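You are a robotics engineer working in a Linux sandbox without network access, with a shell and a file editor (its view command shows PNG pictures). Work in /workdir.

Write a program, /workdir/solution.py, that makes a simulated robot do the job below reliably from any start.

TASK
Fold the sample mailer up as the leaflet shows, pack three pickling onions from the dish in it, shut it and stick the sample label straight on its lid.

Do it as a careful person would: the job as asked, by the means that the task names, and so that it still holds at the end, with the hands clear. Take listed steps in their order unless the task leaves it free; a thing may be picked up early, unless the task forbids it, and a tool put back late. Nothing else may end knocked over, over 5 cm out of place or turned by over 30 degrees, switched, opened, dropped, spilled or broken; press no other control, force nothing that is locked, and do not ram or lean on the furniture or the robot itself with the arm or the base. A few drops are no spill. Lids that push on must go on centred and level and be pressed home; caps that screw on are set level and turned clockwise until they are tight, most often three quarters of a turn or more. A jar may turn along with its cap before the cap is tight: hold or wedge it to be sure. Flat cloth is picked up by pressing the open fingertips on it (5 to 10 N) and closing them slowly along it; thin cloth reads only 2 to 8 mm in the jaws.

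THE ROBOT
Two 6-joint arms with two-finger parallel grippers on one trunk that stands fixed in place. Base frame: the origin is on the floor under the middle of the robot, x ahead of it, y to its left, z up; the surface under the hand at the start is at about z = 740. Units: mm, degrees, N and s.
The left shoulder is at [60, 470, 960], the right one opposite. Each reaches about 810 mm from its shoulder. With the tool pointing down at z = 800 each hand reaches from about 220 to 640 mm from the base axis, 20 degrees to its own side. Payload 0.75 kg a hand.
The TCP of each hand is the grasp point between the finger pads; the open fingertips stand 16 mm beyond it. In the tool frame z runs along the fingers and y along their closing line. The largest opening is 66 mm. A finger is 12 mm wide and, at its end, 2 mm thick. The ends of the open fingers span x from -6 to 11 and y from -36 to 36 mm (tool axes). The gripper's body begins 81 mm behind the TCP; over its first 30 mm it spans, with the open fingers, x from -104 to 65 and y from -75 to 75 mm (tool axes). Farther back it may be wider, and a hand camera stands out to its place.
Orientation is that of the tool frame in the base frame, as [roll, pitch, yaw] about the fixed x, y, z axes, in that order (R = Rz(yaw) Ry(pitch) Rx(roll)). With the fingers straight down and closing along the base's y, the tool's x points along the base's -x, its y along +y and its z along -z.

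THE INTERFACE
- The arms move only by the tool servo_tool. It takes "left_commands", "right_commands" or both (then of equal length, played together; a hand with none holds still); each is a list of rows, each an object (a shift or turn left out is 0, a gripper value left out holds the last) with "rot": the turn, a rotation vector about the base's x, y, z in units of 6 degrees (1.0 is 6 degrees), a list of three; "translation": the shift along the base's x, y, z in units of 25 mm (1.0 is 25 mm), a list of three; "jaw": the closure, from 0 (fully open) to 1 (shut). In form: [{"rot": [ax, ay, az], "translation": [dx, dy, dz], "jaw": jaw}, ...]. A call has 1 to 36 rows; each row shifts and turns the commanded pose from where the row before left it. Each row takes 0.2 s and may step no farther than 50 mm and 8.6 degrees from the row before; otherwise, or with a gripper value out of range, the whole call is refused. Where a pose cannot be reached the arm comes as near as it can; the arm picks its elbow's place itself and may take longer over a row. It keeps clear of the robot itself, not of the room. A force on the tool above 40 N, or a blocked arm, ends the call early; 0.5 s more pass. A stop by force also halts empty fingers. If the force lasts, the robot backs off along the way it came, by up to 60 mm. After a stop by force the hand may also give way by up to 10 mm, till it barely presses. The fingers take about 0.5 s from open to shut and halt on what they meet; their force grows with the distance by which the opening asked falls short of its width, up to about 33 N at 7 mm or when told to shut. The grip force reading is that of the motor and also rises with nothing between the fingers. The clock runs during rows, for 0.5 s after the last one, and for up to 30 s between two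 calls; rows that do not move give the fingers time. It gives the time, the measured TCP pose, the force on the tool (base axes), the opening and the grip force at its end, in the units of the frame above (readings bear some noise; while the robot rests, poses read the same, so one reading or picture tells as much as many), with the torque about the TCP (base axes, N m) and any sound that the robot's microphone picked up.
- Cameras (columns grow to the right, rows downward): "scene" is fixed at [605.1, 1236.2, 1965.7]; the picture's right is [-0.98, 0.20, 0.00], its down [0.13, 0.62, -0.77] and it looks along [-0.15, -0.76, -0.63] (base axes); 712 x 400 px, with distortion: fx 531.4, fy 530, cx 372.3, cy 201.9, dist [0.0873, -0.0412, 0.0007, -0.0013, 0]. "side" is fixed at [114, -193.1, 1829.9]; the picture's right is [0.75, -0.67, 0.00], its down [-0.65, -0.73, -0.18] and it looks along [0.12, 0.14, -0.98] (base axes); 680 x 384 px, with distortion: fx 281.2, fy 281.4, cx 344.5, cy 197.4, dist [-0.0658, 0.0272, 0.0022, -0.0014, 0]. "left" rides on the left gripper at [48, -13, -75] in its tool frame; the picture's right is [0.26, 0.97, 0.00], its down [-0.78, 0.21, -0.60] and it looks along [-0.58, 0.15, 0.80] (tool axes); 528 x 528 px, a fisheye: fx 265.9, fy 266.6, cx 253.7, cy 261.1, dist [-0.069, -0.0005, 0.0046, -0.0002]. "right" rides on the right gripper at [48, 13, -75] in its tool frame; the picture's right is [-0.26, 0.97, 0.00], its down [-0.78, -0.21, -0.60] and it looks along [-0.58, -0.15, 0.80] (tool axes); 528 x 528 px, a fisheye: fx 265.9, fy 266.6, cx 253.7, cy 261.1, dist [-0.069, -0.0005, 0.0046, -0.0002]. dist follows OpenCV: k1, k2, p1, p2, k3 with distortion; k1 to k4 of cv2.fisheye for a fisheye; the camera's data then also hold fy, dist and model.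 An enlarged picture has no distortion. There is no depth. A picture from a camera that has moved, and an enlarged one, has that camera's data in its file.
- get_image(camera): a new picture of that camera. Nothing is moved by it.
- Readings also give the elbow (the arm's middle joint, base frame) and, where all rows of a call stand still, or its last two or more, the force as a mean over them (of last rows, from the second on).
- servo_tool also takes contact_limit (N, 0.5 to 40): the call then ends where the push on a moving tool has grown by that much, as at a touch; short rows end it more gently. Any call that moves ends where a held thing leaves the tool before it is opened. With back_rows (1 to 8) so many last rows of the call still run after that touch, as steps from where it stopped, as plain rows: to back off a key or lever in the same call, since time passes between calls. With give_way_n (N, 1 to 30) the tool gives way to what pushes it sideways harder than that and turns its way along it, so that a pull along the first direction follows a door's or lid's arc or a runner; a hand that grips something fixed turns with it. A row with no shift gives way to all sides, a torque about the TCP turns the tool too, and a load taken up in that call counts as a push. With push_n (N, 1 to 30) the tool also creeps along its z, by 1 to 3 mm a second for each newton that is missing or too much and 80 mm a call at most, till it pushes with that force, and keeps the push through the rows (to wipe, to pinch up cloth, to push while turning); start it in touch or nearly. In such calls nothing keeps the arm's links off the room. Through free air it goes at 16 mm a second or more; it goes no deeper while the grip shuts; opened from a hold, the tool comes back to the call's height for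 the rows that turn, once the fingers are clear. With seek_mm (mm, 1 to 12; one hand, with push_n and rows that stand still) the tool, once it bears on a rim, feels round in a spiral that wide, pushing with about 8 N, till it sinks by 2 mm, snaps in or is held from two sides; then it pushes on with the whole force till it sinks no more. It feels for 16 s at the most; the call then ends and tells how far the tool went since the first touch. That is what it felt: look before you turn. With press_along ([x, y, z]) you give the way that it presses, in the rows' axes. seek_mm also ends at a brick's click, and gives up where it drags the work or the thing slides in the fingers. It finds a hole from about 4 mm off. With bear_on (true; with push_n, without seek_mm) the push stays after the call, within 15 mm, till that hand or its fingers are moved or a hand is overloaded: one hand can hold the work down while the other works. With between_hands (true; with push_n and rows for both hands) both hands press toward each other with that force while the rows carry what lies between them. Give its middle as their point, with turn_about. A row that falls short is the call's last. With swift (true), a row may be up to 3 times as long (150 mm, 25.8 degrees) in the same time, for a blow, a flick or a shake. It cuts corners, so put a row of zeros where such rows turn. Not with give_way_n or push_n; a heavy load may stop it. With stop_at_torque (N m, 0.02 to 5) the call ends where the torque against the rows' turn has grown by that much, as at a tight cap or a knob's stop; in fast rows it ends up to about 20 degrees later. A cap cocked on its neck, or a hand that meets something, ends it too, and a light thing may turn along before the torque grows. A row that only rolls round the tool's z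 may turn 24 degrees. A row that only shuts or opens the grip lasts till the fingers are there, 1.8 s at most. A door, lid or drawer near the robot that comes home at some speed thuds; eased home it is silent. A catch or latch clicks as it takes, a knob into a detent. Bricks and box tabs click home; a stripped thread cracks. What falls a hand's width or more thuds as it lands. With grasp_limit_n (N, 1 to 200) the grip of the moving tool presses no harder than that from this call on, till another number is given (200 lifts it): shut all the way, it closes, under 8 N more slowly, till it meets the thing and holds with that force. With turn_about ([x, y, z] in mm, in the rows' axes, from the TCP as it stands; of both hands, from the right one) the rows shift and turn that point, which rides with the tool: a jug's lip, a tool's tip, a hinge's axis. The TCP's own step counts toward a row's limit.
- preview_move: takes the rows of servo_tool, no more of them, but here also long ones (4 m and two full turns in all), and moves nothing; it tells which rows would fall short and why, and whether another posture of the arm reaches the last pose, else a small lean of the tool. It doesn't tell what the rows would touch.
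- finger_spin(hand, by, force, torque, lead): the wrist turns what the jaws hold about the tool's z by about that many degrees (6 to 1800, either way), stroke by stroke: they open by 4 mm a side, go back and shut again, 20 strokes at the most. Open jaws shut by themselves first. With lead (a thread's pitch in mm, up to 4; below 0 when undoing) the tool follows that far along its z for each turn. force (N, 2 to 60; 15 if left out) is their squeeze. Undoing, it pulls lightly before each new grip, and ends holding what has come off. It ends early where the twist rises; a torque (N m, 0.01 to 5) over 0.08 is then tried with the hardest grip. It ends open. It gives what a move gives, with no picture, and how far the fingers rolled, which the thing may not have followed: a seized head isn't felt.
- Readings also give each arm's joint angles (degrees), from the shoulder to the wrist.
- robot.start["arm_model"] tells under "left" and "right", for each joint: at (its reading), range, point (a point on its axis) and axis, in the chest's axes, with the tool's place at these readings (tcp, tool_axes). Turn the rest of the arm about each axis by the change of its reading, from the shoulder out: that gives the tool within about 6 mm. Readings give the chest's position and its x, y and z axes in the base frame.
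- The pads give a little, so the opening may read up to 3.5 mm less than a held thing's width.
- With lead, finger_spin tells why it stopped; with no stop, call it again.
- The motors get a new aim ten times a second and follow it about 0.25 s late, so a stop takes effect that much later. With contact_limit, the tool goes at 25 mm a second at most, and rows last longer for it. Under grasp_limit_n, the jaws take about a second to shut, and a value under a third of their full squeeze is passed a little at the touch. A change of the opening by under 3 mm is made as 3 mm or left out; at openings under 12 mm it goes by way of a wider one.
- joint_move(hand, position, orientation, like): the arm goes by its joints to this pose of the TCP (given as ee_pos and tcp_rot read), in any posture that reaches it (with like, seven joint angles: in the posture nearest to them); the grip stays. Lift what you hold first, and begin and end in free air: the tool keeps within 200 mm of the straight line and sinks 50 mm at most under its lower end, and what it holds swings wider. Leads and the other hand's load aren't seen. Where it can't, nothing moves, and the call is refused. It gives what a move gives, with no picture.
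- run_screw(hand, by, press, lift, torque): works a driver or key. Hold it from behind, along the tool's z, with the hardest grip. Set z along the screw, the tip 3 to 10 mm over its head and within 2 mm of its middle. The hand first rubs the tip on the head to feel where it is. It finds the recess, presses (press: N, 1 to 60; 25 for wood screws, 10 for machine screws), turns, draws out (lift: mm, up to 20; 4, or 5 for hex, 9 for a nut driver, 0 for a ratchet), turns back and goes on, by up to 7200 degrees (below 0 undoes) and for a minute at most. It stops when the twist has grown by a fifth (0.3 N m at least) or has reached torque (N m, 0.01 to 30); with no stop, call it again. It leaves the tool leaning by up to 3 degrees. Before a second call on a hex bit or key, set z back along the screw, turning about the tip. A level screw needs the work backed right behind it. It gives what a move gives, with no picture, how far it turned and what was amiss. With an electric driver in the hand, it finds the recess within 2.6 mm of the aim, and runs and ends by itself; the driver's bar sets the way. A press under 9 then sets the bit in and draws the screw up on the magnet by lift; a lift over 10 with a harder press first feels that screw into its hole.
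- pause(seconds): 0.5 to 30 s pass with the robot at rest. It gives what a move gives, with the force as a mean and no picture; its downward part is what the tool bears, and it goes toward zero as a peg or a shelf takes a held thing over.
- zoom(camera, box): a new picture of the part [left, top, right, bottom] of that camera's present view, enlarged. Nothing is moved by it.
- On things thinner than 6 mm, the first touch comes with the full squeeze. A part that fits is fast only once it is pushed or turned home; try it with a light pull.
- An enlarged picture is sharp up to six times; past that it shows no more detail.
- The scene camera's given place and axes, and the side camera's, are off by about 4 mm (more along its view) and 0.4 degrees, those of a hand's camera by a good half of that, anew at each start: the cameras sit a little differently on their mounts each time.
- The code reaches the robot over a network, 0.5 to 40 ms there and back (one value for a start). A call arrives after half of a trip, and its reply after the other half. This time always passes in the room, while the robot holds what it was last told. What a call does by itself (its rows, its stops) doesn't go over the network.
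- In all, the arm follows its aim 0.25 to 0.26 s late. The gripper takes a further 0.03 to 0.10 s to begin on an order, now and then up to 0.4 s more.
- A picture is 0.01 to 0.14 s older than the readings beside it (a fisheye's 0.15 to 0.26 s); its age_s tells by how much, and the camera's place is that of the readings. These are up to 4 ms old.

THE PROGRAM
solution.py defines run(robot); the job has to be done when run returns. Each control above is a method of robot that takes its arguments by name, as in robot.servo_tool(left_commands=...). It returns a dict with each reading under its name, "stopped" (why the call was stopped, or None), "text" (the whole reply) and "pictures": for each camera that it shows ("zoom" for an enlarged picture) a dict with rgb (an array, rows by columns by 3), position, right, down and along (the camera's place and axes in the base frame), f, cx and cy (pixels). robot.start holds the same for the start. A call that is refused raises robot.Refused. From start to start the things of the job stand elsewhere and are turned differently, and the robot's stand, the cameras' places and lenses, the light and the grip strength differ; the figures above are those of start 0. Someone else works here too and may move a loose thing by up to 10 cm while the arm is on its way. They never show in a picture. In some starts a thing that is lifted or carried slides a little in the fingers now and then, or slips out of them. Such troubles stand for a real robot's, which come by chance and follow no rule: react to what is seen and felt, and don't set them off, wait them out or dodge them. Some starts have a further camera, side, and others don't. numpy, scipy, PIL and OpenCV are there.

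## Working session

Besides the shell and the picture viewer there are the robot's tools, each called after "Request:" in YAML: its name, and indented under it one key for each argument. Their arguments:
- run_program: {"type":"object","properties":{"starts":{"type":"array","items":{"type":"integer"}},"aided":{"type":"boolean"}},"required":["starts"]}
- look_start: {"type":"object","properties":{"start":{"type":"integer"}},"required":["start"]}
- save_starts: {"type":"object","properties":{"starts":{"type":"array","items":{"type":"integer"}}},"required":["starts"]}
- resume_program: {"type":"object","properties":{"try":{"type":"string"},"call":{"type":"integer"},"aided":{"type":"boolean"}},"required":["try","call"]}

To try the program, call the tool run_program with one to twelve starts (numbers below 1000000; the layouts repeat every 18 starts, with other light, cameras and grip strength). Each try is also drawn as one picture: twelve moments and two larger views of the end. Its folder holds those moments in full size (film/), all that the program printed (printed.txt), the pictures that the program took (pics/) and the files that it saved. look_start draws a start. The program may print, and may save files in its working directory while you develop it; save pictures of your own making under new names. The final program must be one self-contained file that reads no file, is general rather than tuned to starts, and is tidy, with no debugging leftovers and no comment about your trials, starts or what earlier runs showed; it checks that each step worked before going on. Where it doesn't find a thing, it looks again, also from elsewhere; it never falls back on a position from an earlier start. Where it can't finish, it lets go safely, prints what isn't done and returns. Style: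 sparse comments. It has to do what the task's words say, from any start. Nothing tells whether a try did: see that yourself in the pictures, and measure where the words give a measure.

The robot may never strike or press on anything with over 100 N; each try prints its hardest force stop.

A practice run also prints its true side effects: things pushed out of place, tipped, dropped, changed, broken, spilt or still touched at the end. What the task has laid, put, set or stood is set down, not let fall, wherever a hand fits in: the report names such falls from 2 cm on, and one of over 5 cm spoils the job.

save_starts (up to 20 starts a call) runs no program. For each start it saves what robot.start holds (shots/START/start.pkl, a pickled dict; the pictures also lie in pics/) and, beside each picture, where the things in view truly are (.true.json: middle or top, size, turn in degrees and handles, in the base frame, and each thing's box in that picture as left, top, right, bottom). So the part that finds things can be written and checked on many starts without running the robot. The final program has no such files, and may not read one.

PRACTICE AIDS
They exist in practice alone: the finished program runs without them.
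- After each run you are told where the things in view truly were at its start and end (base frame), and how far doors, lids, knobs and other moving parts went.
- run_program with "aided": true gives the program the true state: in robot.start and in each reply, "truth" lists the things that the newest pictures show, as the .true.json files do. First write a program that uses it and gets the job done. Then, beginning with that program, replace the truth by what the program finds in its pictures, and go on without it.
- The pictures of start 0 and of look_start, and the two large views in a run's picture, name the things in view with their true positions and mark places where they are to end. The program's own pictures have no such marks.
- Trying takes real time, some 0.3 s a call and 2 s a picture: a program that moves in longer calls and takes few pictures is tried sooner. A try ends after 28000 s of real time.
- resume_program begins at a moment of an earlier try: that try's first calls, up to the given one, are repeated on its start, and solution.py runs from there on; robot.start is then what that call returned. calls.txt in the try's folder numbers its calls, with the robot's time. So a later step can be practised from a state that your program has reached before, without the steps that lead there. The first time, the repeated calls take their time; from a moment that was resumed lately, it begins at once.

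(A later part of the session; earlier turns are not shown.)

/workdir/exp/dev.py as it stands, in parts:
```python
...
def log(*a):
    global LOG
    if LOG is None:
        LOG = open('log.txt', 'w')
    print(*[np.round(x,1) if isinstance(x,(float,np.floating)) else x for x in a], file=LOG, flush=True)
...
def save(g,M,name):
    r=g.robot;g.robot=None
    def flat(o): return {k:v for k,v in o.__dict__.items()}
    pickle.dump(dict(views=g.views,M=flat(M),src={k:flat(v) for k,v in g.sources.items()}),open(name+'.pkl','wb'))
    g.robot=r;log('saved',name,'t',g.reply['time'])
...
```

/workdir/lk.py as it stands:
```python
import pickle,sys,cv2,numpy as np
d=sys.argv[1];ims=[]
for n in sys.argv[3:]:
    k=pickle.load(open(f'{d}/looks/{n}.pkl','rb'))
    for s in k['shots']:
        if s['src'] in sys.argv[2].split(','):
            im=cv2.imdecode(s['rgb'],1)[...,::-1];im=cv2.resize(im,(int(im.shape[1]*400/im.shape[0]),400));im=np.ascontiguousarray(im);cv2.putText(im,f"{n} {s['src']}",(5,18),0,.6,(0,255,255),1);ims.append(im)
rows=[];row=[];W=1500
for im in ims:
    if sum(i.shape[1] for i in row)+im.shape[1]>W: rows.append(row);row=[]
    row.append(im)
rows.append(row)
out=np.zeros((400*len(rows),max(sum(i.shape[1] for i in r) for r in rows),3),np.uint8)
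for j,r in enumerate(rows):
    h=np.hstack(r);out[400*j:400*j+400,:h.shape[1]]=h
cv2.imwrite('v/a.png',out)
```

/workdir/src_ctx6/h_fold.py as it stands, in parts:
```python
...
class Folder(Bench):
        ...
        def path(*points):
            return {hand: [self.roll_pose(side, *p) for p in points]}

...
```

View /workdir/v/a.png

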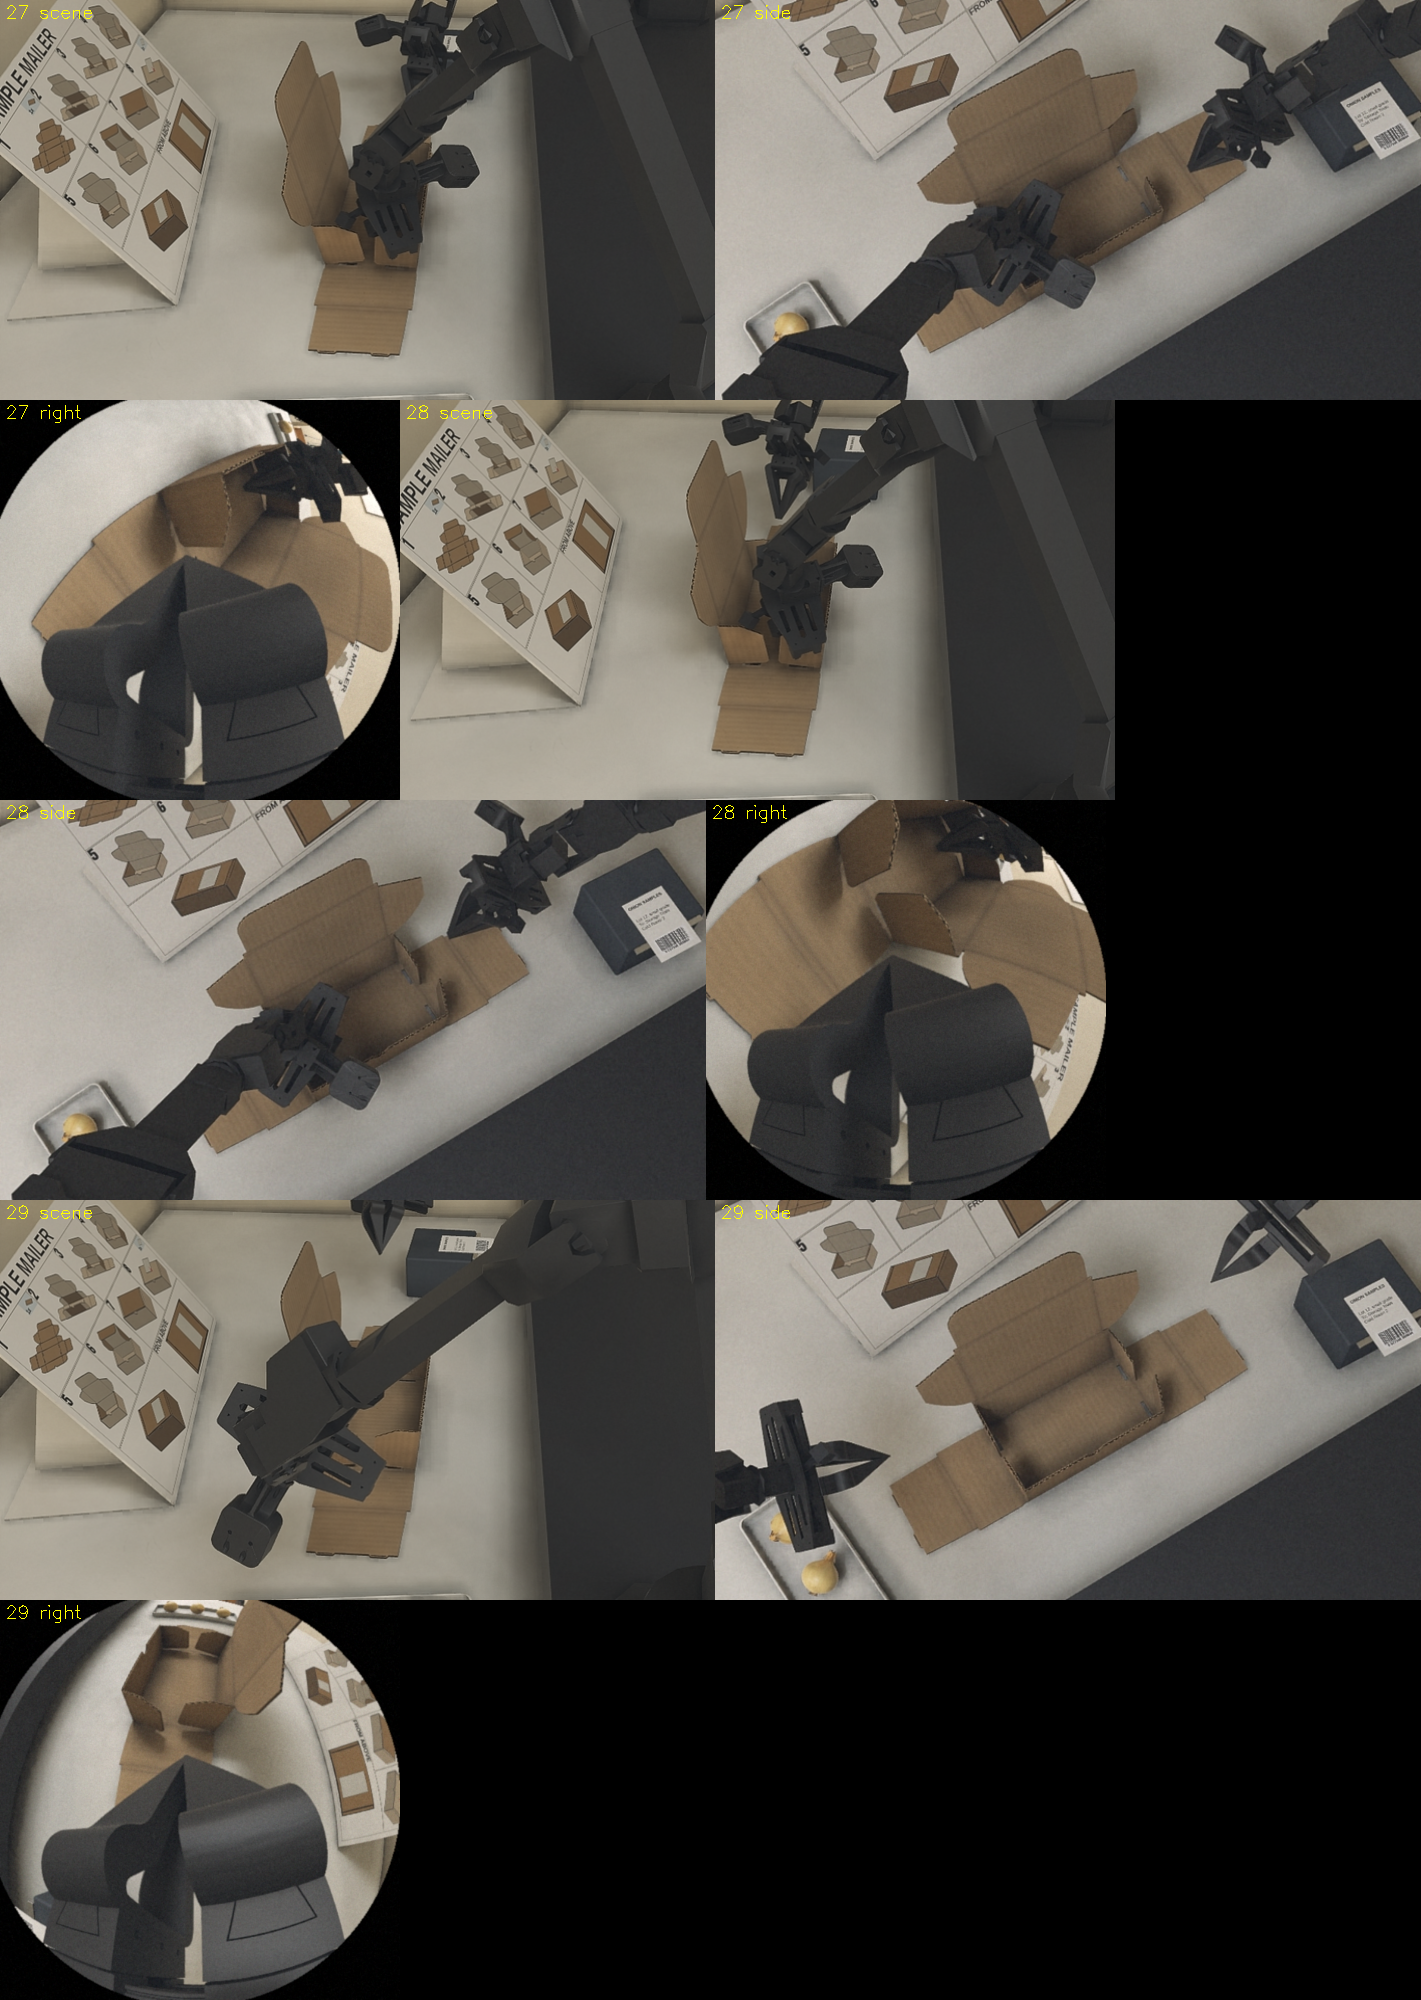

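```bash
cd /workdir && grep -v "touch\|saved" runs/145_start205/log.txt | cut -c1-200 | head -40; python3 lk.py runs/145_start205 scene,side,left 1 3 4
```

```text
changed 0.0007
calib [342.2 -22.  -60.1] 2716.9 4.4 (338.0, -23.0, 741.0, -60.0, 0) [-0.5 -0.2  0.5  1.  -2.3  1.4 -2.   2.7  5.5 -0.  -0.  -0. ] [-0.5 -0.3 -0.1  2.2 -0.7 -3.9 -0.7 -2.5  1.7 -0.2 -0.3 -0. ]
KEYS {'right_mean force': '[1.23, 1.01, -3.73]', 'left_mean force': '[-5.17, 2.85, -0.89]'}
onions [array([277.4, 279.1, 763. ]), array([430.3, 278.6, 763. ]), array([353.5, 278.5, 763. ])]
label [ 342.6 -423.    21. ] 0.7
look1 find_mailer [343 -21 -60] err [4.5 1.6 0. ] sup 974
== 1 raise_back
bring back [295.  -18.4 -90. ] [8.  8.1 4. ]
look2 confirm [342 -21 -60] err [ 4.2  1.6 -0.1] sup 539
look3 bring [300 -25 -88] err [ 4.   1.7 -0.4] sup 852
bring back [295.  -18.4 -90. ] [8.  8.1 4. ]
look4 confirm [301 -26 -88] err [ 4.6  1.3 -0.5] sup 574
    edge err [-0.9 -0.4  0. ] w 66.1 g 1.0 [295, -26, 742, -88, 0] 
    seat err [0.3 0.5 0.4] w 61.6 g 3.2 [296, -26, 742, -88, 0] 
    top 45 False err [-13.2  -8.7   3.4] w 21.7 g 0.1 [296, -26, 742, -88, 0] wingR=3
look5 lift_back [301 -25 -88] err [ 5.2  1.  -0.2] sup 495 wingR=4/3~1
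    edge err [ 3.6  1.5 -0.2] w 66.1 g 0.2 [296, -26, 742, -88, 0] wingR=3
    seat err [1.9 1.4 0.4] w 59.8 g 3.3 [296, -26, 742, -88, 0] wingR=4
    top 46 False err [-4.9 -1.   4.1] w 25.5 g 0.6 [296, -27, 742, -88, 0] wingR=62
look6 lift_back [301 -25 -88] err [5.5 1.6 0.2] sup 461 wingR=27/27~2
look7 confirm [299 -24 -88] err [ 4.6  1.1 -0.5] sup 547
first b2 l-0 w0 w27 at [294, -24, -87] l:table 11 l:rail-topL 10
look8 lift_back [298 -23 -87] err [ 3.9  1.3 -0.3] sup 602 back=1/2~0 wingR=28/41
TROUBLE the finger missed the lid raise_back>lift_back
look9 withdraw [291   3 -88] err [ 8.6 -0.2 -0.7] sup 331 back=8/2~1 backearR=1/0~2 wingR=29/40 backearL=0/0~8 tilt=0/6
look10 find_mailer [288   3 -89] err [ 5.1  2.2 -0.6] sup 691 back=0/nan~0 backearR=-1/1~2 backearL=1/1~3
== 2 raise_back
bring back [295.  -18.4 -90. ] [8.  8.1 4. ]
look11 confirm [289   3 -89] err [ 6.1  1.6 -0.6] sup 412 wingR=31/40
look12 bring [296 -19 -90] err [ 4.5  1.4 -0.1] sup 634 wingR=31/40
bring back [295.  -18.4 -90. ] [8.  8.1 4. ]
look13 confirm [296 -19 -90] err [ 4.6  0.8 -0. ] sup 513
first b2 l-0 w0 w40 at [290, -19, -90] l:rail-topL 11
look14 lift_back [295 -18 -90] err [ 4.8  0.9 -0. ] sup 607 back=2/2~0 wingR=33/42
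TROUBLE the finger missed the lid raise_back>lift_back
look15 withdraw [290   7 -91] err [ 8.4  0.1 -0.6] sup 352 back=9/2~0 backearR=1/0~2 wingR=35/41 backearL=1/0~8 tilt=0/7
look16 find_mailer [289   6 -91] err [ 5.1  2.6 -0.2] sup 686 back=0/nan~0 backearR=-2/1~2 wingR=35/41 backearL=2/1~2
== 3 raise_back
bring back [295.  -18.4 -90. ] [8.  8.1 4. ]
look17 confirm [290   5 -91] err [ 5.9  1.9 -0.2] sup 440
```

View /workdir/v/a.png

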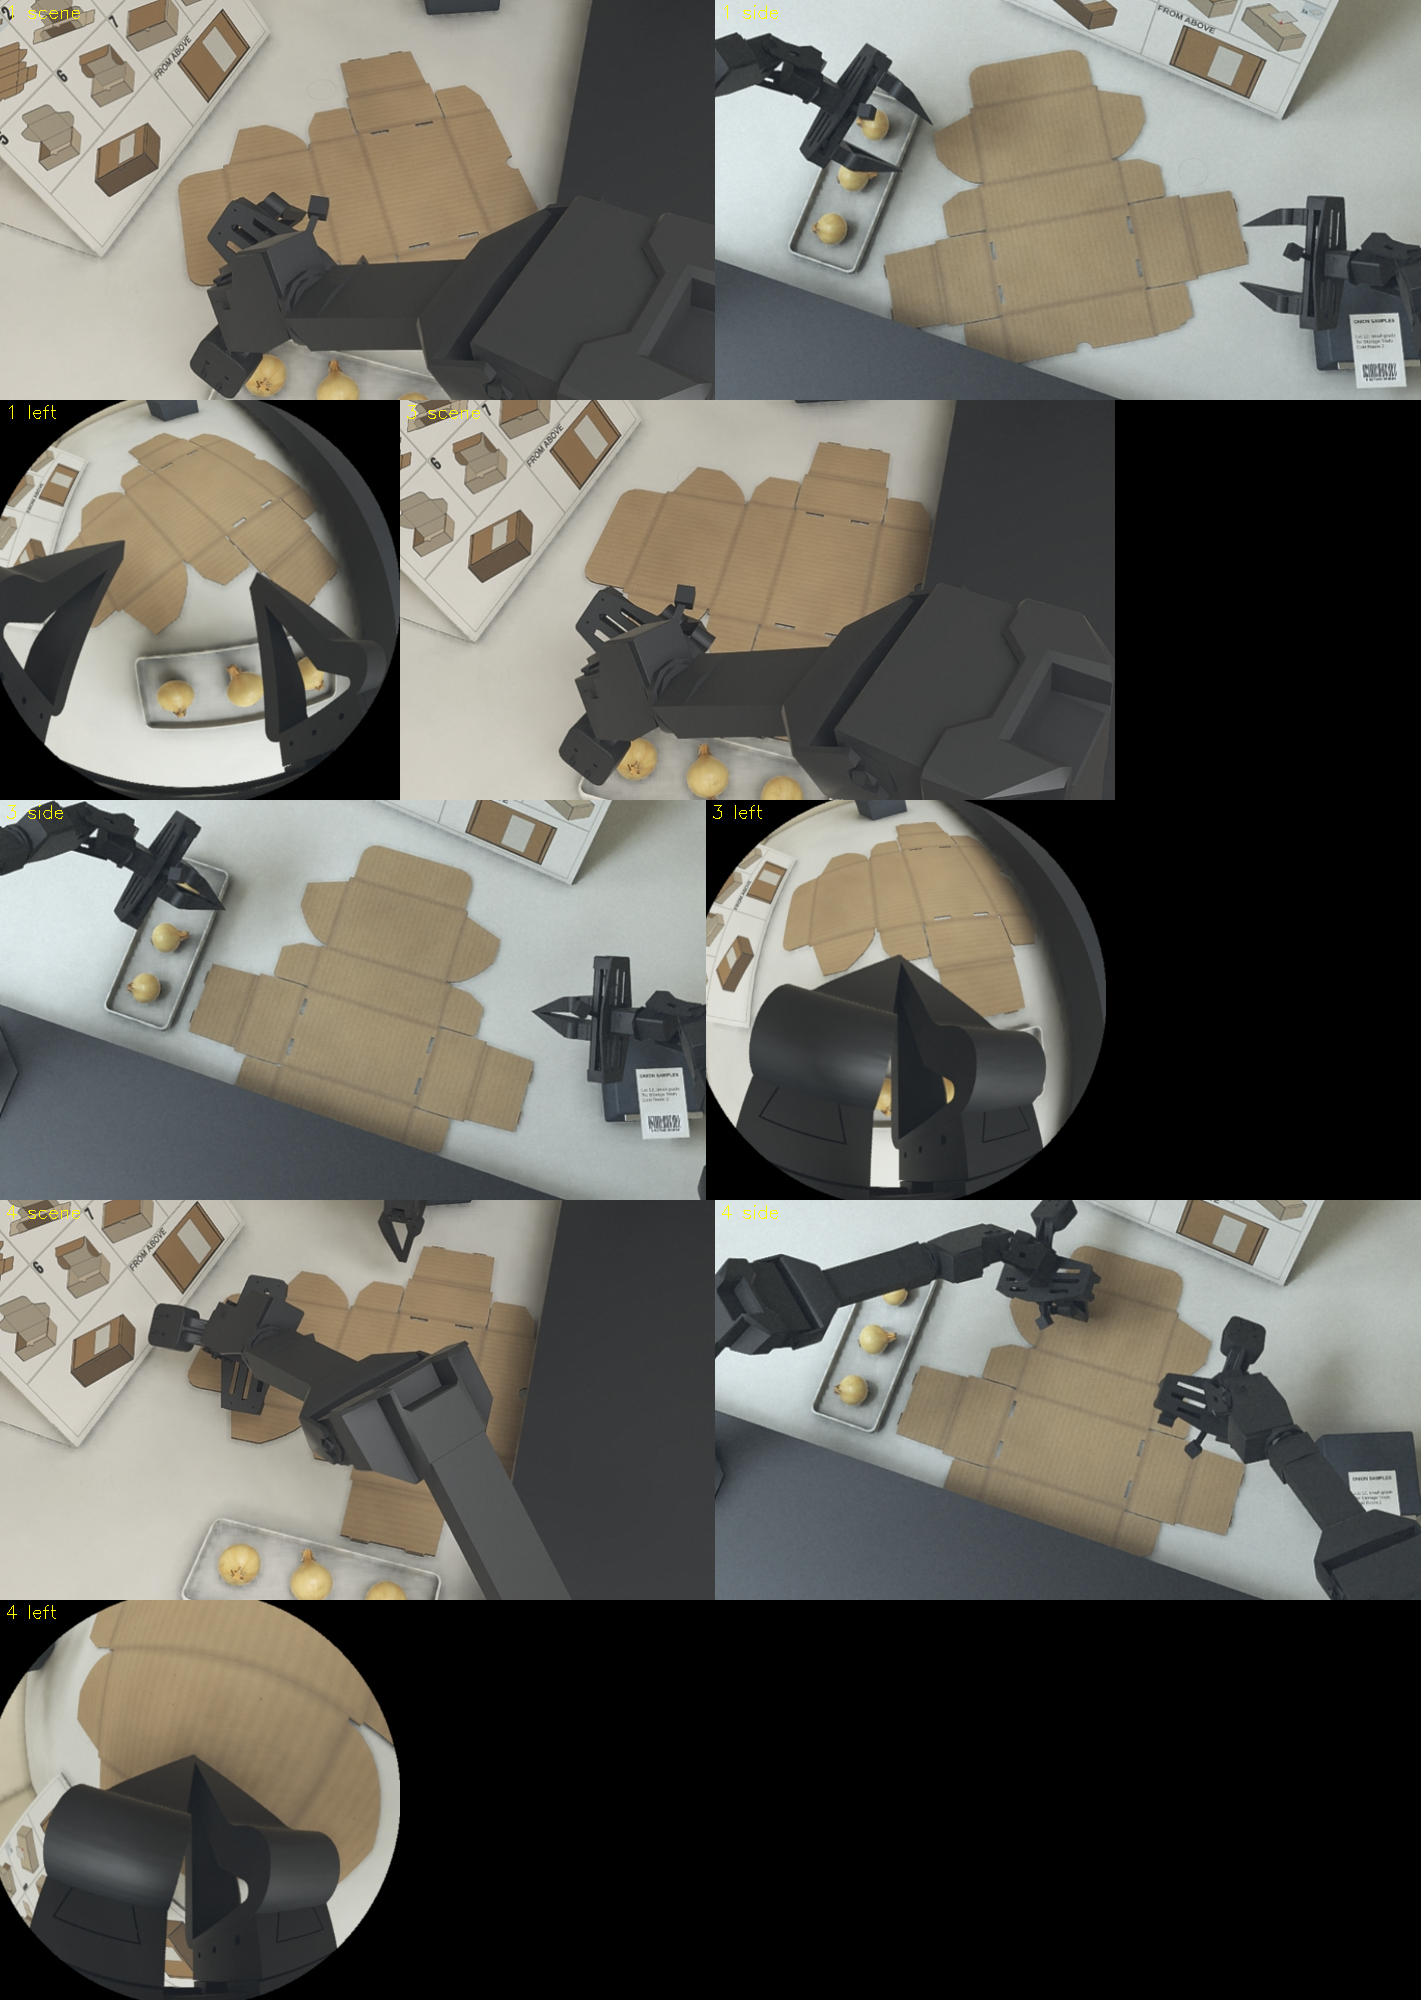

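```bash
cd /workdir && for s in 198 202 213 199 203; do echo "-- $s"; awk '/== .* side_wallL/{f=1} /^swept/{if(f) exit} f' runs/145_start$s/log.txt | grep "edge\|seat\|top \|confirm" | cut -c1-120; done; echo; for f in runs/137_*/log.txt runs/145_*/log.txt; do echo "${f:5:12} $(awk '/== 2/{exit} 1' $f | grep "^    top\|^first" | sed 's/\[[0-9]*, .*\]//;s/ at.*//' | tr '\n' ';')"; done | cut -c1-200
```

```text
-- 198
look32 confirm [380 -22 -90] err [-4.6 -3.9 -0.5] sup 630
    edge err [-4.5  1.  -0.2] w 66.0 g 0.1 [386, -17, 741, -89, 0] 
    seat err [-3.4  0.5  0.5] w 59.4 g 3.5 [386, -17, 741, -89, 0] 
    top 59 True err [-4.5  0.6 -3. ] w 59.4 g 3.7 [386, -17, 741, -89, 0] innerL=14 topL=14
    top err [ 1.9 -2.3 -3.5] w 12.6 g 0.0 [386, -17, 741, -90, 0] 
    edge err [-4.5  1.6 -0.1] w 66.0 g 0.1 [386, -17, 741, -90, 0] 
    seat err [-0.6  0.2 -0.1] w 61.8 g 3.7 [386, -17, 741, -90, 0] 
    top 58 True err [-5.7 -0.  -4.9] w 58.2 g 2.9 [386, -17, 741, -90, 0] innerL=12 topL=12
    top err [ 0.7 -2.5 -4. ] w 20.4 g 0.1 [386, -17, 741, -90, 0] 
    edge err [ 0.4 -1.8  0.1] w 66.0 g 0.2 [386, -17, 741, -90, 0] 
    seat err [ 0.6 -1.7  0.4] w 63.9 g 3.1 [386, -17, 741, -90, 0] 
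    top 51 True err [-4.5  0.6 -0.7] w 51.6 g 2.6 [387, -17, 741, -90, 0] innerL=16 topL=16
    top err [-2.4 -0.3 -1.7] w 25.8 g 0.7 [387, -17, 741, -90, 0] innerL=18 topL=45 outerL=13
-- 202
look36 confirm [379 -54 -89] err [-3.6 -5.4 -0.5] sup 443
look38 confirm [381 -68 -91] err [-3.  -6.6 -0.6] sup 532
    edge err [-3.8 -0.6 -0.2] w 66.1 g 0.2 [385, -61, 741, -90, 0] 
    seat err [-1.4 -0.7 -0. ] w 59.1 g 3.8 [385, -61, 741, -90, 0] 
    top 56 True err [-5.5 -0.2 -2.9] w 56.0 g 2.5 [385, -61, 741, -91, 0] innerL=12 topL=12 outerL=2
    top err [-0.5 -1.5 -3. ] w 3.8 g 0.0 [385, -61, 741, -91, 0] 
    edge err [-5.   0.4 -0.2] w 66.1 g 0.1 [385, -61, 741, -91, 0] 
    seat err [-1.4 -0.9  0.4] w 58.8 g 4.9 [386, -61, 741, -91, 0] 
    top 55 True err [-5.8 -0.9 -2.3] w 55.3 g 2.9 [386, -61, 741, -91, 0] innerL=12 topL=12 outerL=3
    top err [ 0.6 -1.9 -2.4] w 0.0 g 2.4 [386, -61, 741, -91, 0] 
    edge err [-4.   0.8 -0.2] w 66.1 g 1.1 [386, -61, 741, -91, 0] 
    seat err [-1.5 -1.  -0.3] w 58.1 g 2.8 [386, -62, 741, -91, 0] 
    top 51 True err [-6.6  0.5 -3.6] w 51.8 g 3.2 [386, -62, 741, -91, 0] innerL=14 topL=14
    top err [ 0.1 -1.9 -3.1] w 5.9 g 0.1 [386, -62, 741, -91, 0] 
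    edge err [-3.5 -0.2 -0.3] w 66.1 g 1.8 [386, -62, 741, -91, 0] 
    seat err [-1.8 -0.7 -0.1] w 58.1 g 2.9 [386, -62, 741, -91, 0] 
    top 52 True err [-6.3 -0.1 -4.3] w 52.5 g 3.2 [387, -62, 741, -91, 0] innerL=13 topL=13
    top err [-0.6 -0.8 -2.8] w 0.0 g 0.0 [387, -62, 741, -91, 0] 
look45 confirm [381 -71 -92] err [-3.7 -6.5 -0.7] sup 539
    edge err [-4.5  0.8 -0.4] w 66.1 g 0.3 [386, -64, 741, -91, 0] 
    seat err [-1.3 -1.2 -0.1] w 59.5 g 2.9 [386, -65, 741, -91, 0] 
    top 53 True err [-6.2 -0.6 -3.1] w 53.9 g 2.7 [386, -65, 741, -92, 0] innerL=12 topL=13 outerL=2
    top err [-0.6 -2.3 -1.8] w 4.9 g 0.0 [386, -65, 741, -92, 0] 
    edge err [-5.7  0.1 -0.3] w 66.1 g 0.0 [386, -65, 741, -92, 0] 
    seat err [-2.7 -1.6 -0.1] w 54.9 g 3.0 [386, -66, 741, -92, 0] 
    top 52 True err [-6.4 -1.1 -3.2] w 52.8 g 3.2 [387, -66, 741, -92, 0] innerL=12 topL=12 outerL=3
    top err [-4.9  0.5 -3. ] w 35.0 g 0.5 [387, -66, 741, -92, 0] innerL=13 topL=44 outerL=11
    edge err [-3.7  1.2 -0.2] w 66.1 g 0.1 [387, -66, 741, -92, 0] topL=17
    seat err [ 9.9 -2.5  6.8] w 30.4 g 3.4 [387, -66, 741, -92, 0] innerL=11 topL=32
    top 12 False err [10.2 -5.9  2.4] w 12.2 g 3.1 [387, -66, 741, -92, 0] innerL=12 topL=38 outerL=12
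-- 213
look30 confirm [384 -11 -89] err [-1.8 -6.6 -0.4] sup 673
    edge err [-4.2  0.1  0. ] w 66.0 g 0.2 [387, -4, 741, -89, 0] 
    seat err [-0.7 -1.   0.5] w 61.1 g 3.2 [387, -4, 741, -89, 0] 
    top 55 True err [-6.2 -0.6 -3.8] w 55.5 g 3.1 [387, -5, 741, -90, 0] innerL=11 topL=12 outerL=2
    top err [-0.9 -1.6 -3.2] w 11.5 g 0.1 [387, -5, 741, -90, 0] 
    edge err [-5.7  1.4  0.1] w 66.0 g 0.1 [387, -5, 741, -90, 0] 
    seat err [-2.3 -0.3  0.1] w 57.7 g 3.4 [387, -5, 741, -90, 0] 
    top 52 True err [-7.5 -0.3 -4.5] w 52.1 g 3.3 [387, -5, 741, -90, 0] innerL=13 topL=13
    top err [-1.8 -2.  -3.9] w 0.0 g 2.3 [387, -5, 741, -90, 0] 
    edge err [-4.1  1.9  0. ] w 66.0 g 0.2 [387, -6, 741, -90, 0] 
    seat err [-2.3 -0.2 -0.1] w 57.7 g 2.9 [387, -6, 741, -90, 0] 
    top 51 True err [-8.  -0.1 -4.2] w 51.1 g 2.5 [387, -6, 741, -90, 0] innerL=13 topL=13
    top err [-7.2 -0.2 -0.8] w 51.1 g 2.4 [387, -6, 741, -90, 0] innerL=23 topL=43
-- 199
look42 confirm [382  -6 -89] err [2.4 2.3 0.7] sup 337
look44 confirm [381 -37 -91] err [2.  1.8 0.1] sup 486
    edge err [-4.3  0.1 -0. ] w 66.0 g 0.2 [380, -38, 741, -91, 0] 
    seat err [-1.3 -0.5  0.5] w 62.3 g 3.5 [380, -38, 741, -91, 0] 
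    top 59 True err [-5.5  0.2 -1.8] w 59.0 g 3.3 [380, -38, 741, -91, 0] innerL=12 topL=12 outerL=3
    top err [-3.7  1.6 -3.4] w 41.6 g 1.0 [380, -38, 741, -91, 0] innerL=13 topL=45 outerL=12
-- 203
look38 confirm [382 -25 -89] err [ 0.6  4.3 -0.3] sup 427
look40 confirm [381 -59 -90] err [-0.2  3.9 -0.3] sup 586
    edge err [-4.8 -0.4 -0.3] w 66.0 g 0.1 [381, -62, 741, -90, 0] 
    seat err [-1.7 -0.8  0.5] w 62.0 g 3.8 [381, -62, 741, -90, 0] 
    top 58 True err [-5.9 -0.2 -2.4] w 58.3 g 3.4 [381, -62, 741, -90, 0] innerL=13 topL=13
    top err [-3.6  0.7 -2.3] w 33.7 g 1.2 [381, -62, 741, -91, 0] innerL=16 topL=48 outerL=11

137_start139     top 53 True err [ 8.4  3.  -2.5] w 53.0 g 3.2  wingR=28;first b105 l3 w0 w12;
137_start140     top 55 True err [ 6.   0.8 -6. ] w 55.5 g 4.1  wingR=24;first b103 l3 w0 w10;
137_start142     top 49 True err [ 8.7  1.2 -5.3] w 50.1 g 3.3  wingR=26;first b103 l2 w0 w11;
137_start143     top 43 False err [-11.8  -6.3   0.7] w 16.2 g 0.1  ;    top 54 True err [ 8.2  2.4 -5.5] w 54.0 g 2.9  wingR=25;first b104 l4 w0 w10;
137_start144     top 43 True err [ 8.4  1.7 -5.5] w 43.3 g 2.5  wingR=26;first b104 l4 w0 w10;
137_start145     top 49 True err [ 8.4  0.9 -4. ] w 49.6 g 2.4  wingR=27;first b104 l3 w0 w10;
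137_start146     top 52 True err [ 7.4  1.1 -4.2] w 52.8 g 3.7  wingR=25;first b104 l4 w0 w10;
137_start147     top 59 True err [ 6.8  0.  -4.6] w 59.0 g 3.2  wingR=25;first b104 l3 w0 w10;
137_start149     top 54 True err [ 5.4 -0.  -3.9] w 54.5 g 3.1  wingR=26;first b104 l2 w0 w11;
137_start150     top 54 True err [ 7.7  1.8 -2.4] w 54.3 g 3.9  wingR=28;first b103 l3 w0 w11;
137_start152     top 57 True err [ 5.7  1.4 -0.9] w 56.9 g 2.9  wingR=30;first b104 l3 w0 w12;
137_start153     top 51 True err [ 7.   1.4 -0.3] w 51.9 g 3.3  wingR=30;first b104 l2 w0 w13;
145_start198     top 49 True err [ 8.   1.3 -4.3] w 49.5 g 3.4  wingR=26;first b104 l1 w0 w11;
145_start199     top 41 False err [-12.1  -5.7   3.3] w 16.9 g 0.1  wingR=4;first b104 l3 w0 w9;
145_start200     top 53 True err [ 9.7  2.6 -5.2] w 53.4 g 4.0  wingR=25;first b104 l2 w0 w10;
145_start201     top 52 True err [ 9.3  1.6 -5.4] w 52.8 g 3.7  wingR=25;first b104 l4 w0 w10;
145_start202     top 49 True err [ 8.7  1.5 -5.3] w 49.3 g 3.0  wingR=25;first b104 l3 w0 w10;
145_start203     top 57 True err [ 7.3  1.4 -5.4] w 57.6 g 2.6  wingR=25;first b104 l3 w0 w10;
145_start205     top 45 False err [-13.2  -8.7   3.4] w 21.7 g 0.1  wingR=3;    top 46 False err [-4.9 -1.   4.1] w 25.5 g 0.6  wingR=62;first b2 l-0 w0 w27;
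145_start208     top 51 True err [ 7.   0.4 -7.6] w 51.7 g 3.6  wingR=23;first b104 l2 w0 w10;
145_start209     top 47 True err [ 5.1 -0.4 -1.3] w 47.9 g 3.9  wingR=30;first b103 l4 w0 w12;
145_start210     top 53 True err [ 6.8  0.  -2. ] w 53.0 g 3.1  wingR=29;first b104 l2 w0 w12;
145_start213     top 53 True err [ 6.8  0.4 -1.7] w 53.0 g 3.3  wingR=28;first b104 l3 w0 w11;
145_start214     top 51 True err [ 9.8  2.3 -5.2] w 51.8 g 3.4  wingR=26;first b103 l3 w0 w10;
```

```bash
cd /workdir; cat > st2.py <<'EOF'
import re,glob
for f in sorted(glob.glob('runs/13[2-7]_*/log.txt')+glob.glob('runs/145_*/log.txt')):
    out=[]
    for l in open(f):
        if l.startswith('stance'): out.append('\n    '+l.strip())
        m=re.match(r'  label (push|half|curl|shut|off|pulled) \[([^\]]*)\] (\S+) \[\(array\(\[([^\]]*)\]\), (\S+), (\S+), \[(\S+), (\S+)\]',l)
        if m:
            p=[float(x) for x in m[4].split(',')]
            out.append(f"{m[1]} {p[0]:.0f},{p[1]:.0f} t{m[6]} top{float(m[8])-815:.0f} |" if m[1]!='pulled' else f"on {p[0]:.0f},{p[1]:.0f} yaw{m[5]}")
    if out: print(f[5:17],' '.join(out).replace('\n    ',' ',1))
EOF
python3 st2.py | cut -c1-190; cat exp/e42.py; grep -h "^look.*loosen.*outer[LR]=" runs/137_*/log.txt runs/145_*/log.txt | grep -o "outer[LR]=[0-9-]*/[^ ]*~[0-9]*" | tr '\n' ' '
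```

```text
def run(robot):
    rig=Rig(robot);job=Job(rig,None);begin(job)
    job.mailer=calibrate(rig);hand=rig.right
    job.take_label()
    t=[t for t in rig.robot.get_image(camera='right')['truth'] if t['name']=='sample label']
    log('in hand',[apply(inv(hand.T),k['centre']) for k in t],t)
    rig.robot.get_image(camera='scene')
outerL=35/nan~1 outerR=34/nan~1 outerL=34/nan~1 outerR=31/nan~2 outerL=34/nan~1 outerR=35/nan~1 outerL=35/nan~1 outerR=36/nan~1 outerL=34/nan~1 outerR=33/nan~1 outerL=33/nan~1 outerR=31/nan~2 outerL=34/nan~1 outerR=15/nan~4 outerL=34/nan~1 outerR=14/nan~5 outerL=33/nan~1 outerR=34/nan~2 outerL=34/nan~1 outerR=17/nan~4 outerL=35/nan~1 outerR=21/nan~4 outerL=36/nan~1 outerR=34/nan~1 outerL=33/nan~1 outerR=34/nan~1 outerL=34/nan~1 outerR=34/nan~2 outerL=34/nan~1 outerR=34/nan~1 outerL=33/nan~1 outerR=32/nan~1 outerL=35/nan~1 outerR=34/nan~2 outerL=33/nan~1 outerL=34/nan~2 outerR=2/nan~1 outerR=2/nan~2 outerR=3/nan~2 outerR=2/nan~2 outerL=37/nan~1 outerR=35/nan~2 outerL=33/nan~1 outerR=34/nan~2 outerL=34/nan~1 outerR=33/nan~1 outerL=32/nan~2 outerR=34/nan~1 Traceback (most recent call last):
  File "/workdir/st2.py", line 9, in <module>
    out.append(f"{m[1]} {p[0]:.0f},{p[1]:.0f} t{m[6]} top{float(m[8])-815:.0f} |" if m[1]!='pulled' else f"on {p[0]:.0f},{p[1]:.0f} yaw{m[5]}")
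                                                          ~~~~~^^^^^^
ValueError: could not convert string to float: '838.0])'
```

```bash
cd /workdir && sed -i 's/\\\[(\\S+), (\\S+)\\\]/\\[([0-9.]+), ([0-9.]+)\\]/' st2.py && python3 st2.py | cut -c1-190; python3 - <<'EOF'
import pickle,glob
from PIL import Image
import os
fs=sorted(glob.glob('/workdir/runs/145_start202/pics/*right.png'),key=lambda f:int(os.path.basename(f).split('_')[0]))
print([os.path.basename(f) for f in fs[-32:]])
EOF
grep -n "" runs/145_start202/calls.txt | sed -n '1120,1130p'; cat pts.sh; ./pts.sh 145_start205; ./pts.sh 145_start208;  ./pts.sh 145_start203
```

```text
132_start124  stance 16 -2.8 curl -2,5 t0 top23 | shut 4,4 t0 top30 | off 49,5 t81 top124 |
133_start112  stance 16 -2.8 curl 10,3 t0 top25 | shut 12,4 t10 top36 | off 59,5 t81 top137 | on 15,-2 yaw2
133_start118  stance 16 -2.8 curl 9,-2 t0 top24 | shut 15,-1 t0 top30 | off 59,-3 t81 top131 | on 21,1 yaw0
133_start119  stance 11 -2.2 curl 6,-4 t0 top25 | shut 9,-3 t5 top33 | off 53,-5 t85 top133 | on 24,-1 yaw0
133_start121  stance 2 -0.5 curl -1,1 t0 top1 | shut -1,1 t0 top1 | off -1,1 t0 top1 | on 411,-120 yaw-4 
    stance 6 -1.1 
    stance 16 -2.8 curl -0,1 t0 top1 | shut -0,1 t0 top1 | off -0,1 t0 top1 | on 411,-121 yaw-4 
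    stance 16 -2.8 curl -1,1 t0 top1 | shut -1,1 t0 top1 | off -1,1 t0 top1 | on 411,-120 yaw-4
133_start123  stance 16 -2.8 curl 10,2 t0 top24 | shut 14,0 t0 top30 | off 59,3 t82 top131 | on 14,2 yaw0
133_start128  stance 16 -2.8 curl 8,6 t0 top24 | shut 12,6 t4 top32 | off 58,7 t81 top133 | on 16,-1 yaw0
133_start129  stance 16 -2.8 curl 9,1 t17 top27 | shut 21,1 t0 top0 | off 21,1 t0 top0 | on 386,-92 yaw7 
    stance 16 -2.8 curl 7,2 t0 top23 | shut 12,3 t0 top30 | off 56,3 t81 top131 | on 17,2 yaw1
133_start132  stance 16 -2.8 curl 0,-5 t0 top23 | shut 15,-6 t2 top2 | off 15,-6 t2 top2 | on 384,-42 yaw2 
    stance 16 -2.8 curl -0,-5 t0 top21 | shut 7,-4 t0 top30 | off 50,-5 t81 top130 | on 22,-3 yaw0
133_start133  stance 16 -2.8 curl 1,1 t0 top24 | shut 6,1 t0 top30 | off 50,-2 t82 top130 | on 20,-8 yaw0
133_start138  stance 16 -2.8 curl 5,2 t0 top24 | shut 10,3 t0 top30 | off 54,2 t81 top130 | on 17,-0 yaw0
135_start108  stance 16 -2.8 curl 26,-4 t0 top1 | shut 26,-4 t0 top0 | off 26,-4 t0 top0 |
135_start121  stance -8 -1.6 curl 7,-0 t0 top28 | shut 11,0 t0 top30 | off 45,0 t90 top133 |
135_start124  stance 16 -2.8 curl -0,5 t0 top27 | shut 5,4 t0 top30 | off 47,3 t83 top133 |
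135_start129  stance 16 -2.8 curl 7,2 t0 top22 | shut 14,2 t0 top30 | off 54,2 t83 top132 |
135_start132  stance 16 -2.8 curl 12,-4 t13 top21 | shut 25,-5 t0 top0 | off 25,-5 t0 top0 |
135_start31/  stance -3 -0.6 curl 8,1 t24 top39 | shut 10,1 t6 top34 | off 47,1 t89 top137 |
136_start108  stance 16 -2.8 push 3,-5 t9 top6 | half 6,-4 t20 top27 | curl 11,-5 t30 top41 | shut 15,-5 t11 top36 | off 54,-5 t83 top138 |
136_start121  stance -3 -0.6 push 4,-1 t27 top14 | half 8,-0 t58 top26 | curl 12,-2 t30 top46 | shut 12,1 t11 top38 | off 47,-0 t90 top140 |
136_start129  stance 16 -2.8 push 3,2 t0 top1 | half 7,2 t0 top22 | curl 12,2 t0 top29 | shut 14,3 t1 top30 | off 53,3 t83 top133 |
136_start132  stance 16 -2.8 push -3,-4 t0 top1 | half 2,-4 t0 top24 | curl 7,-4 t0 top29 | shut 11,-6 t5 top33 | off 50,-6 t83 top134 |
137_start144  stance 16 -2.8 push 6,-3 t0 top1 | half 10,-2 t0 top22 | curl 15,-2 t0 top29 | shut 18,-2 t2 top31 | off 56,-3 t83 top133 | on 15,-0 yaw0
137_start145  stance 16 -2.8 push -4,0 t0 top2 | half -0,0 t0 top22 | curl 5,1 t0 top29 | shut 8,1 t1 top31 | off 48,0 t83 top132 | on 18,-8 yaw-2
137_start146  stance 16 -2.8 push 5,5 t8 top5 | half 8,5 t21 top29 | curl 12,5 t32 top41 | shut 18,6 t14 top38 | off 60,7 t75 top138 | on 13,-7 yaw1
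137_start147  stance 16 -2.8 push 5,2 t14 top8 | half 7,2 t21 top29 | curl 12,2 t30 top40 | shut 17,1 t10 top36 | off 55,1 t83 top138 | on 15,-6 yaw1
137_start149  stance 16 -2.8 push -3,-1 t0 top1 | half 0,-1 t0 top21 | curl 6,-2 t0 top28 | shut 10,-1 t0 top30 | off 48,-3 t83 top132 | on 22,-4 yaw-1
137_start150  stance 16 -2.8 push -4,-6 t0 top1 | half -0,-6 t0 top21 | curl 5,-5 t0 top28 | shut 8,-5 t0 top30 | off 48,-6 t83 top131 | on 26,-6 yaw0
137_start152  stance 16 -2.8 push -3,-2 t0 top1 | half 2,-2 t0 top25 | curl 7,-3 t0 top29 | shut 9,-3 t1 top30 | off 48,-3 t83 top133 | on 20,-6 yaw0
145_start198  stance 16 -2.8 push 6,-3 t0 top1 | half 11,-3 t0 top22 | curl 16,-3 t0 top29 | shut 19,-3 t0 top31 | off 58,-4 t83 top133 | on 14,-4 yaw0
145_start199  stance 16 -2.8 push -5,-1 t0 top1 | half -1,-1 t0 top23 | curl 4,-0 t0 top29 | shut 8,-0 t0 top31 | off 47,-1 t83 top132 | on 21,-5 yaw0
145_start200  stance 16 -2.8 push 5,6 t0 top1 | half 9,6 t0 top21 | curl 14,6 t0 top29 | shut 17,7 t1 top31 | off 56,7 t83 top132 | on 12,-1 yaw1
145_start201  stance 16 -2.8 push 0,0 t0 top1 | half 6,0 t0 top24 | curl 12,0 t0 top30 | shut -0,0 t80 top59 | off 55,1 t83 top128 | on 18,3 yaw-1
145_start202  stance 16 -2.8 push 8,4 t17 top11 | half 13,4 t17 top27 | curl 26,4 t17 top27 | shut 34,5 t0 top0 | off 34,5 t0 top0 | on 390,-46 yaw5
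145_start209  stance 16 -2.8 push 3,0 t17 top9 | half 4,-0 t19 top27 | curl 9,0 t31 top41 | shut 13,1 t13 top37 | off 57,-1 t74 top141 | on 19,-10 yaw0
145_start210  stance 16 -2.8 push 1,3 t1 top5 | half 4,3 t18 top27 | curl 10,2 t30 top40 | shut 12,3 t12 top37 | off 53,2 t83 top139 | on 18,-7 yaw1
145_start213  stance 16 -2.8 push 8,2 t18 top10 | half 10,2 t19 top29 | curl 16,2 t31 top41 | shut 19,2 t8 top34 | off 58,2 t83 top135 | on 13,-4 yaw1
145_start214  stance 16 -2.8 push -4,3 t12 top7 | half -1,2 t19 top28 | curl 4,3 t31 top40 | shut 8,3 t12 top36 | off 46,2 t83 top139 | on 17,-11 yaw-1
['1136_right.png', '1148_right.png', '1152_right.png', '1155_right.png', '1167_right.png', '1171_right.png', '1175_right.png', '1179_right.png', '1183_right.png', '1191_right.png', '1194_right.png', '1206_right.png', '1216_right.png', '1220_right.png', '1226_right.png', '1229_right.png', '1232_right.png', '1235_right.png', '1243_right.png', '1249_right.png', '1253_right.png', '1256_right.png', '1259_right.png', '1267_right.png', '1273_right.png', '1276_right.png', '1279_right.png', '1282_right.png', '1290_right.png', '1297_right.png', '1305_right.png', '1308_right.png']
1120:1120 1427.0 s get_image
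1121:1121 1433.3 s servo_tool
1122:1122 1433.3 s get_image
1123:1123 1433.4 s get_image
1124:1124 1433.4 s get_image
1125:1125 1437.2 s servo_tool
1126:1126 1438.1 s servo_tool
1127:1127 1438.1 s zoom
1128:1128 1438.1 s zoom
1129:1129 1438.1 s get_image
1130:1130 1438.2 s get_image
#!/bin/bash
# pts.sh run-dir: resume points
d=$(ls -d /workdir/runs/$1* | head -1); grep -B1 -h '^saved' $d/log.txt | grep -v '^--' | paste - - | while read a n name b s c t; do echo -n "$s:$name@$(grep " $t s " $d/calls.txt | tail -1 | awk '{print $1}') "; done; echo
s1:raise_back@44 s2:raise_back@168 s3:raise_back@240 
s1:raise_back@42 s2:raise_front@158 s3:raise_front@232 s4:square_back@300 s5:earsL@334 s6:earsR@379 s7:side_wallL@421 s8:side_wallR@532 s9:side_wallR@604 s10:side_wallR@678 s11:side_wallR@747 
s1:raise_back@44 s2:raise_front@161 s3:raise_front@260 s4:square_back@325 s5:square_back@360 s6:earsL@395 s7:earsR@467 s8:side_wallL@533 s9:side_wallL@648 s10:side_wallL@713 s11:side_wallL@771 
```

```bash
cd /workdir && python3 - <<'EOF'
from PIL import Image
d='/workdir/runs/145_start202/pics/'
ims=[Image.open(d+f'{n}_right.png').convert('RGB').resize((400,400)) for n in (1155,1167,1171,1175,1179,1226)]
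o=Image.new('RGB',(1200,800))
for k,im in enumerate(ims): o.paste(im,(400*(k%3),400*(k//3)))
o.save('v/a.png')
EOF
```

```text
(no output)
```

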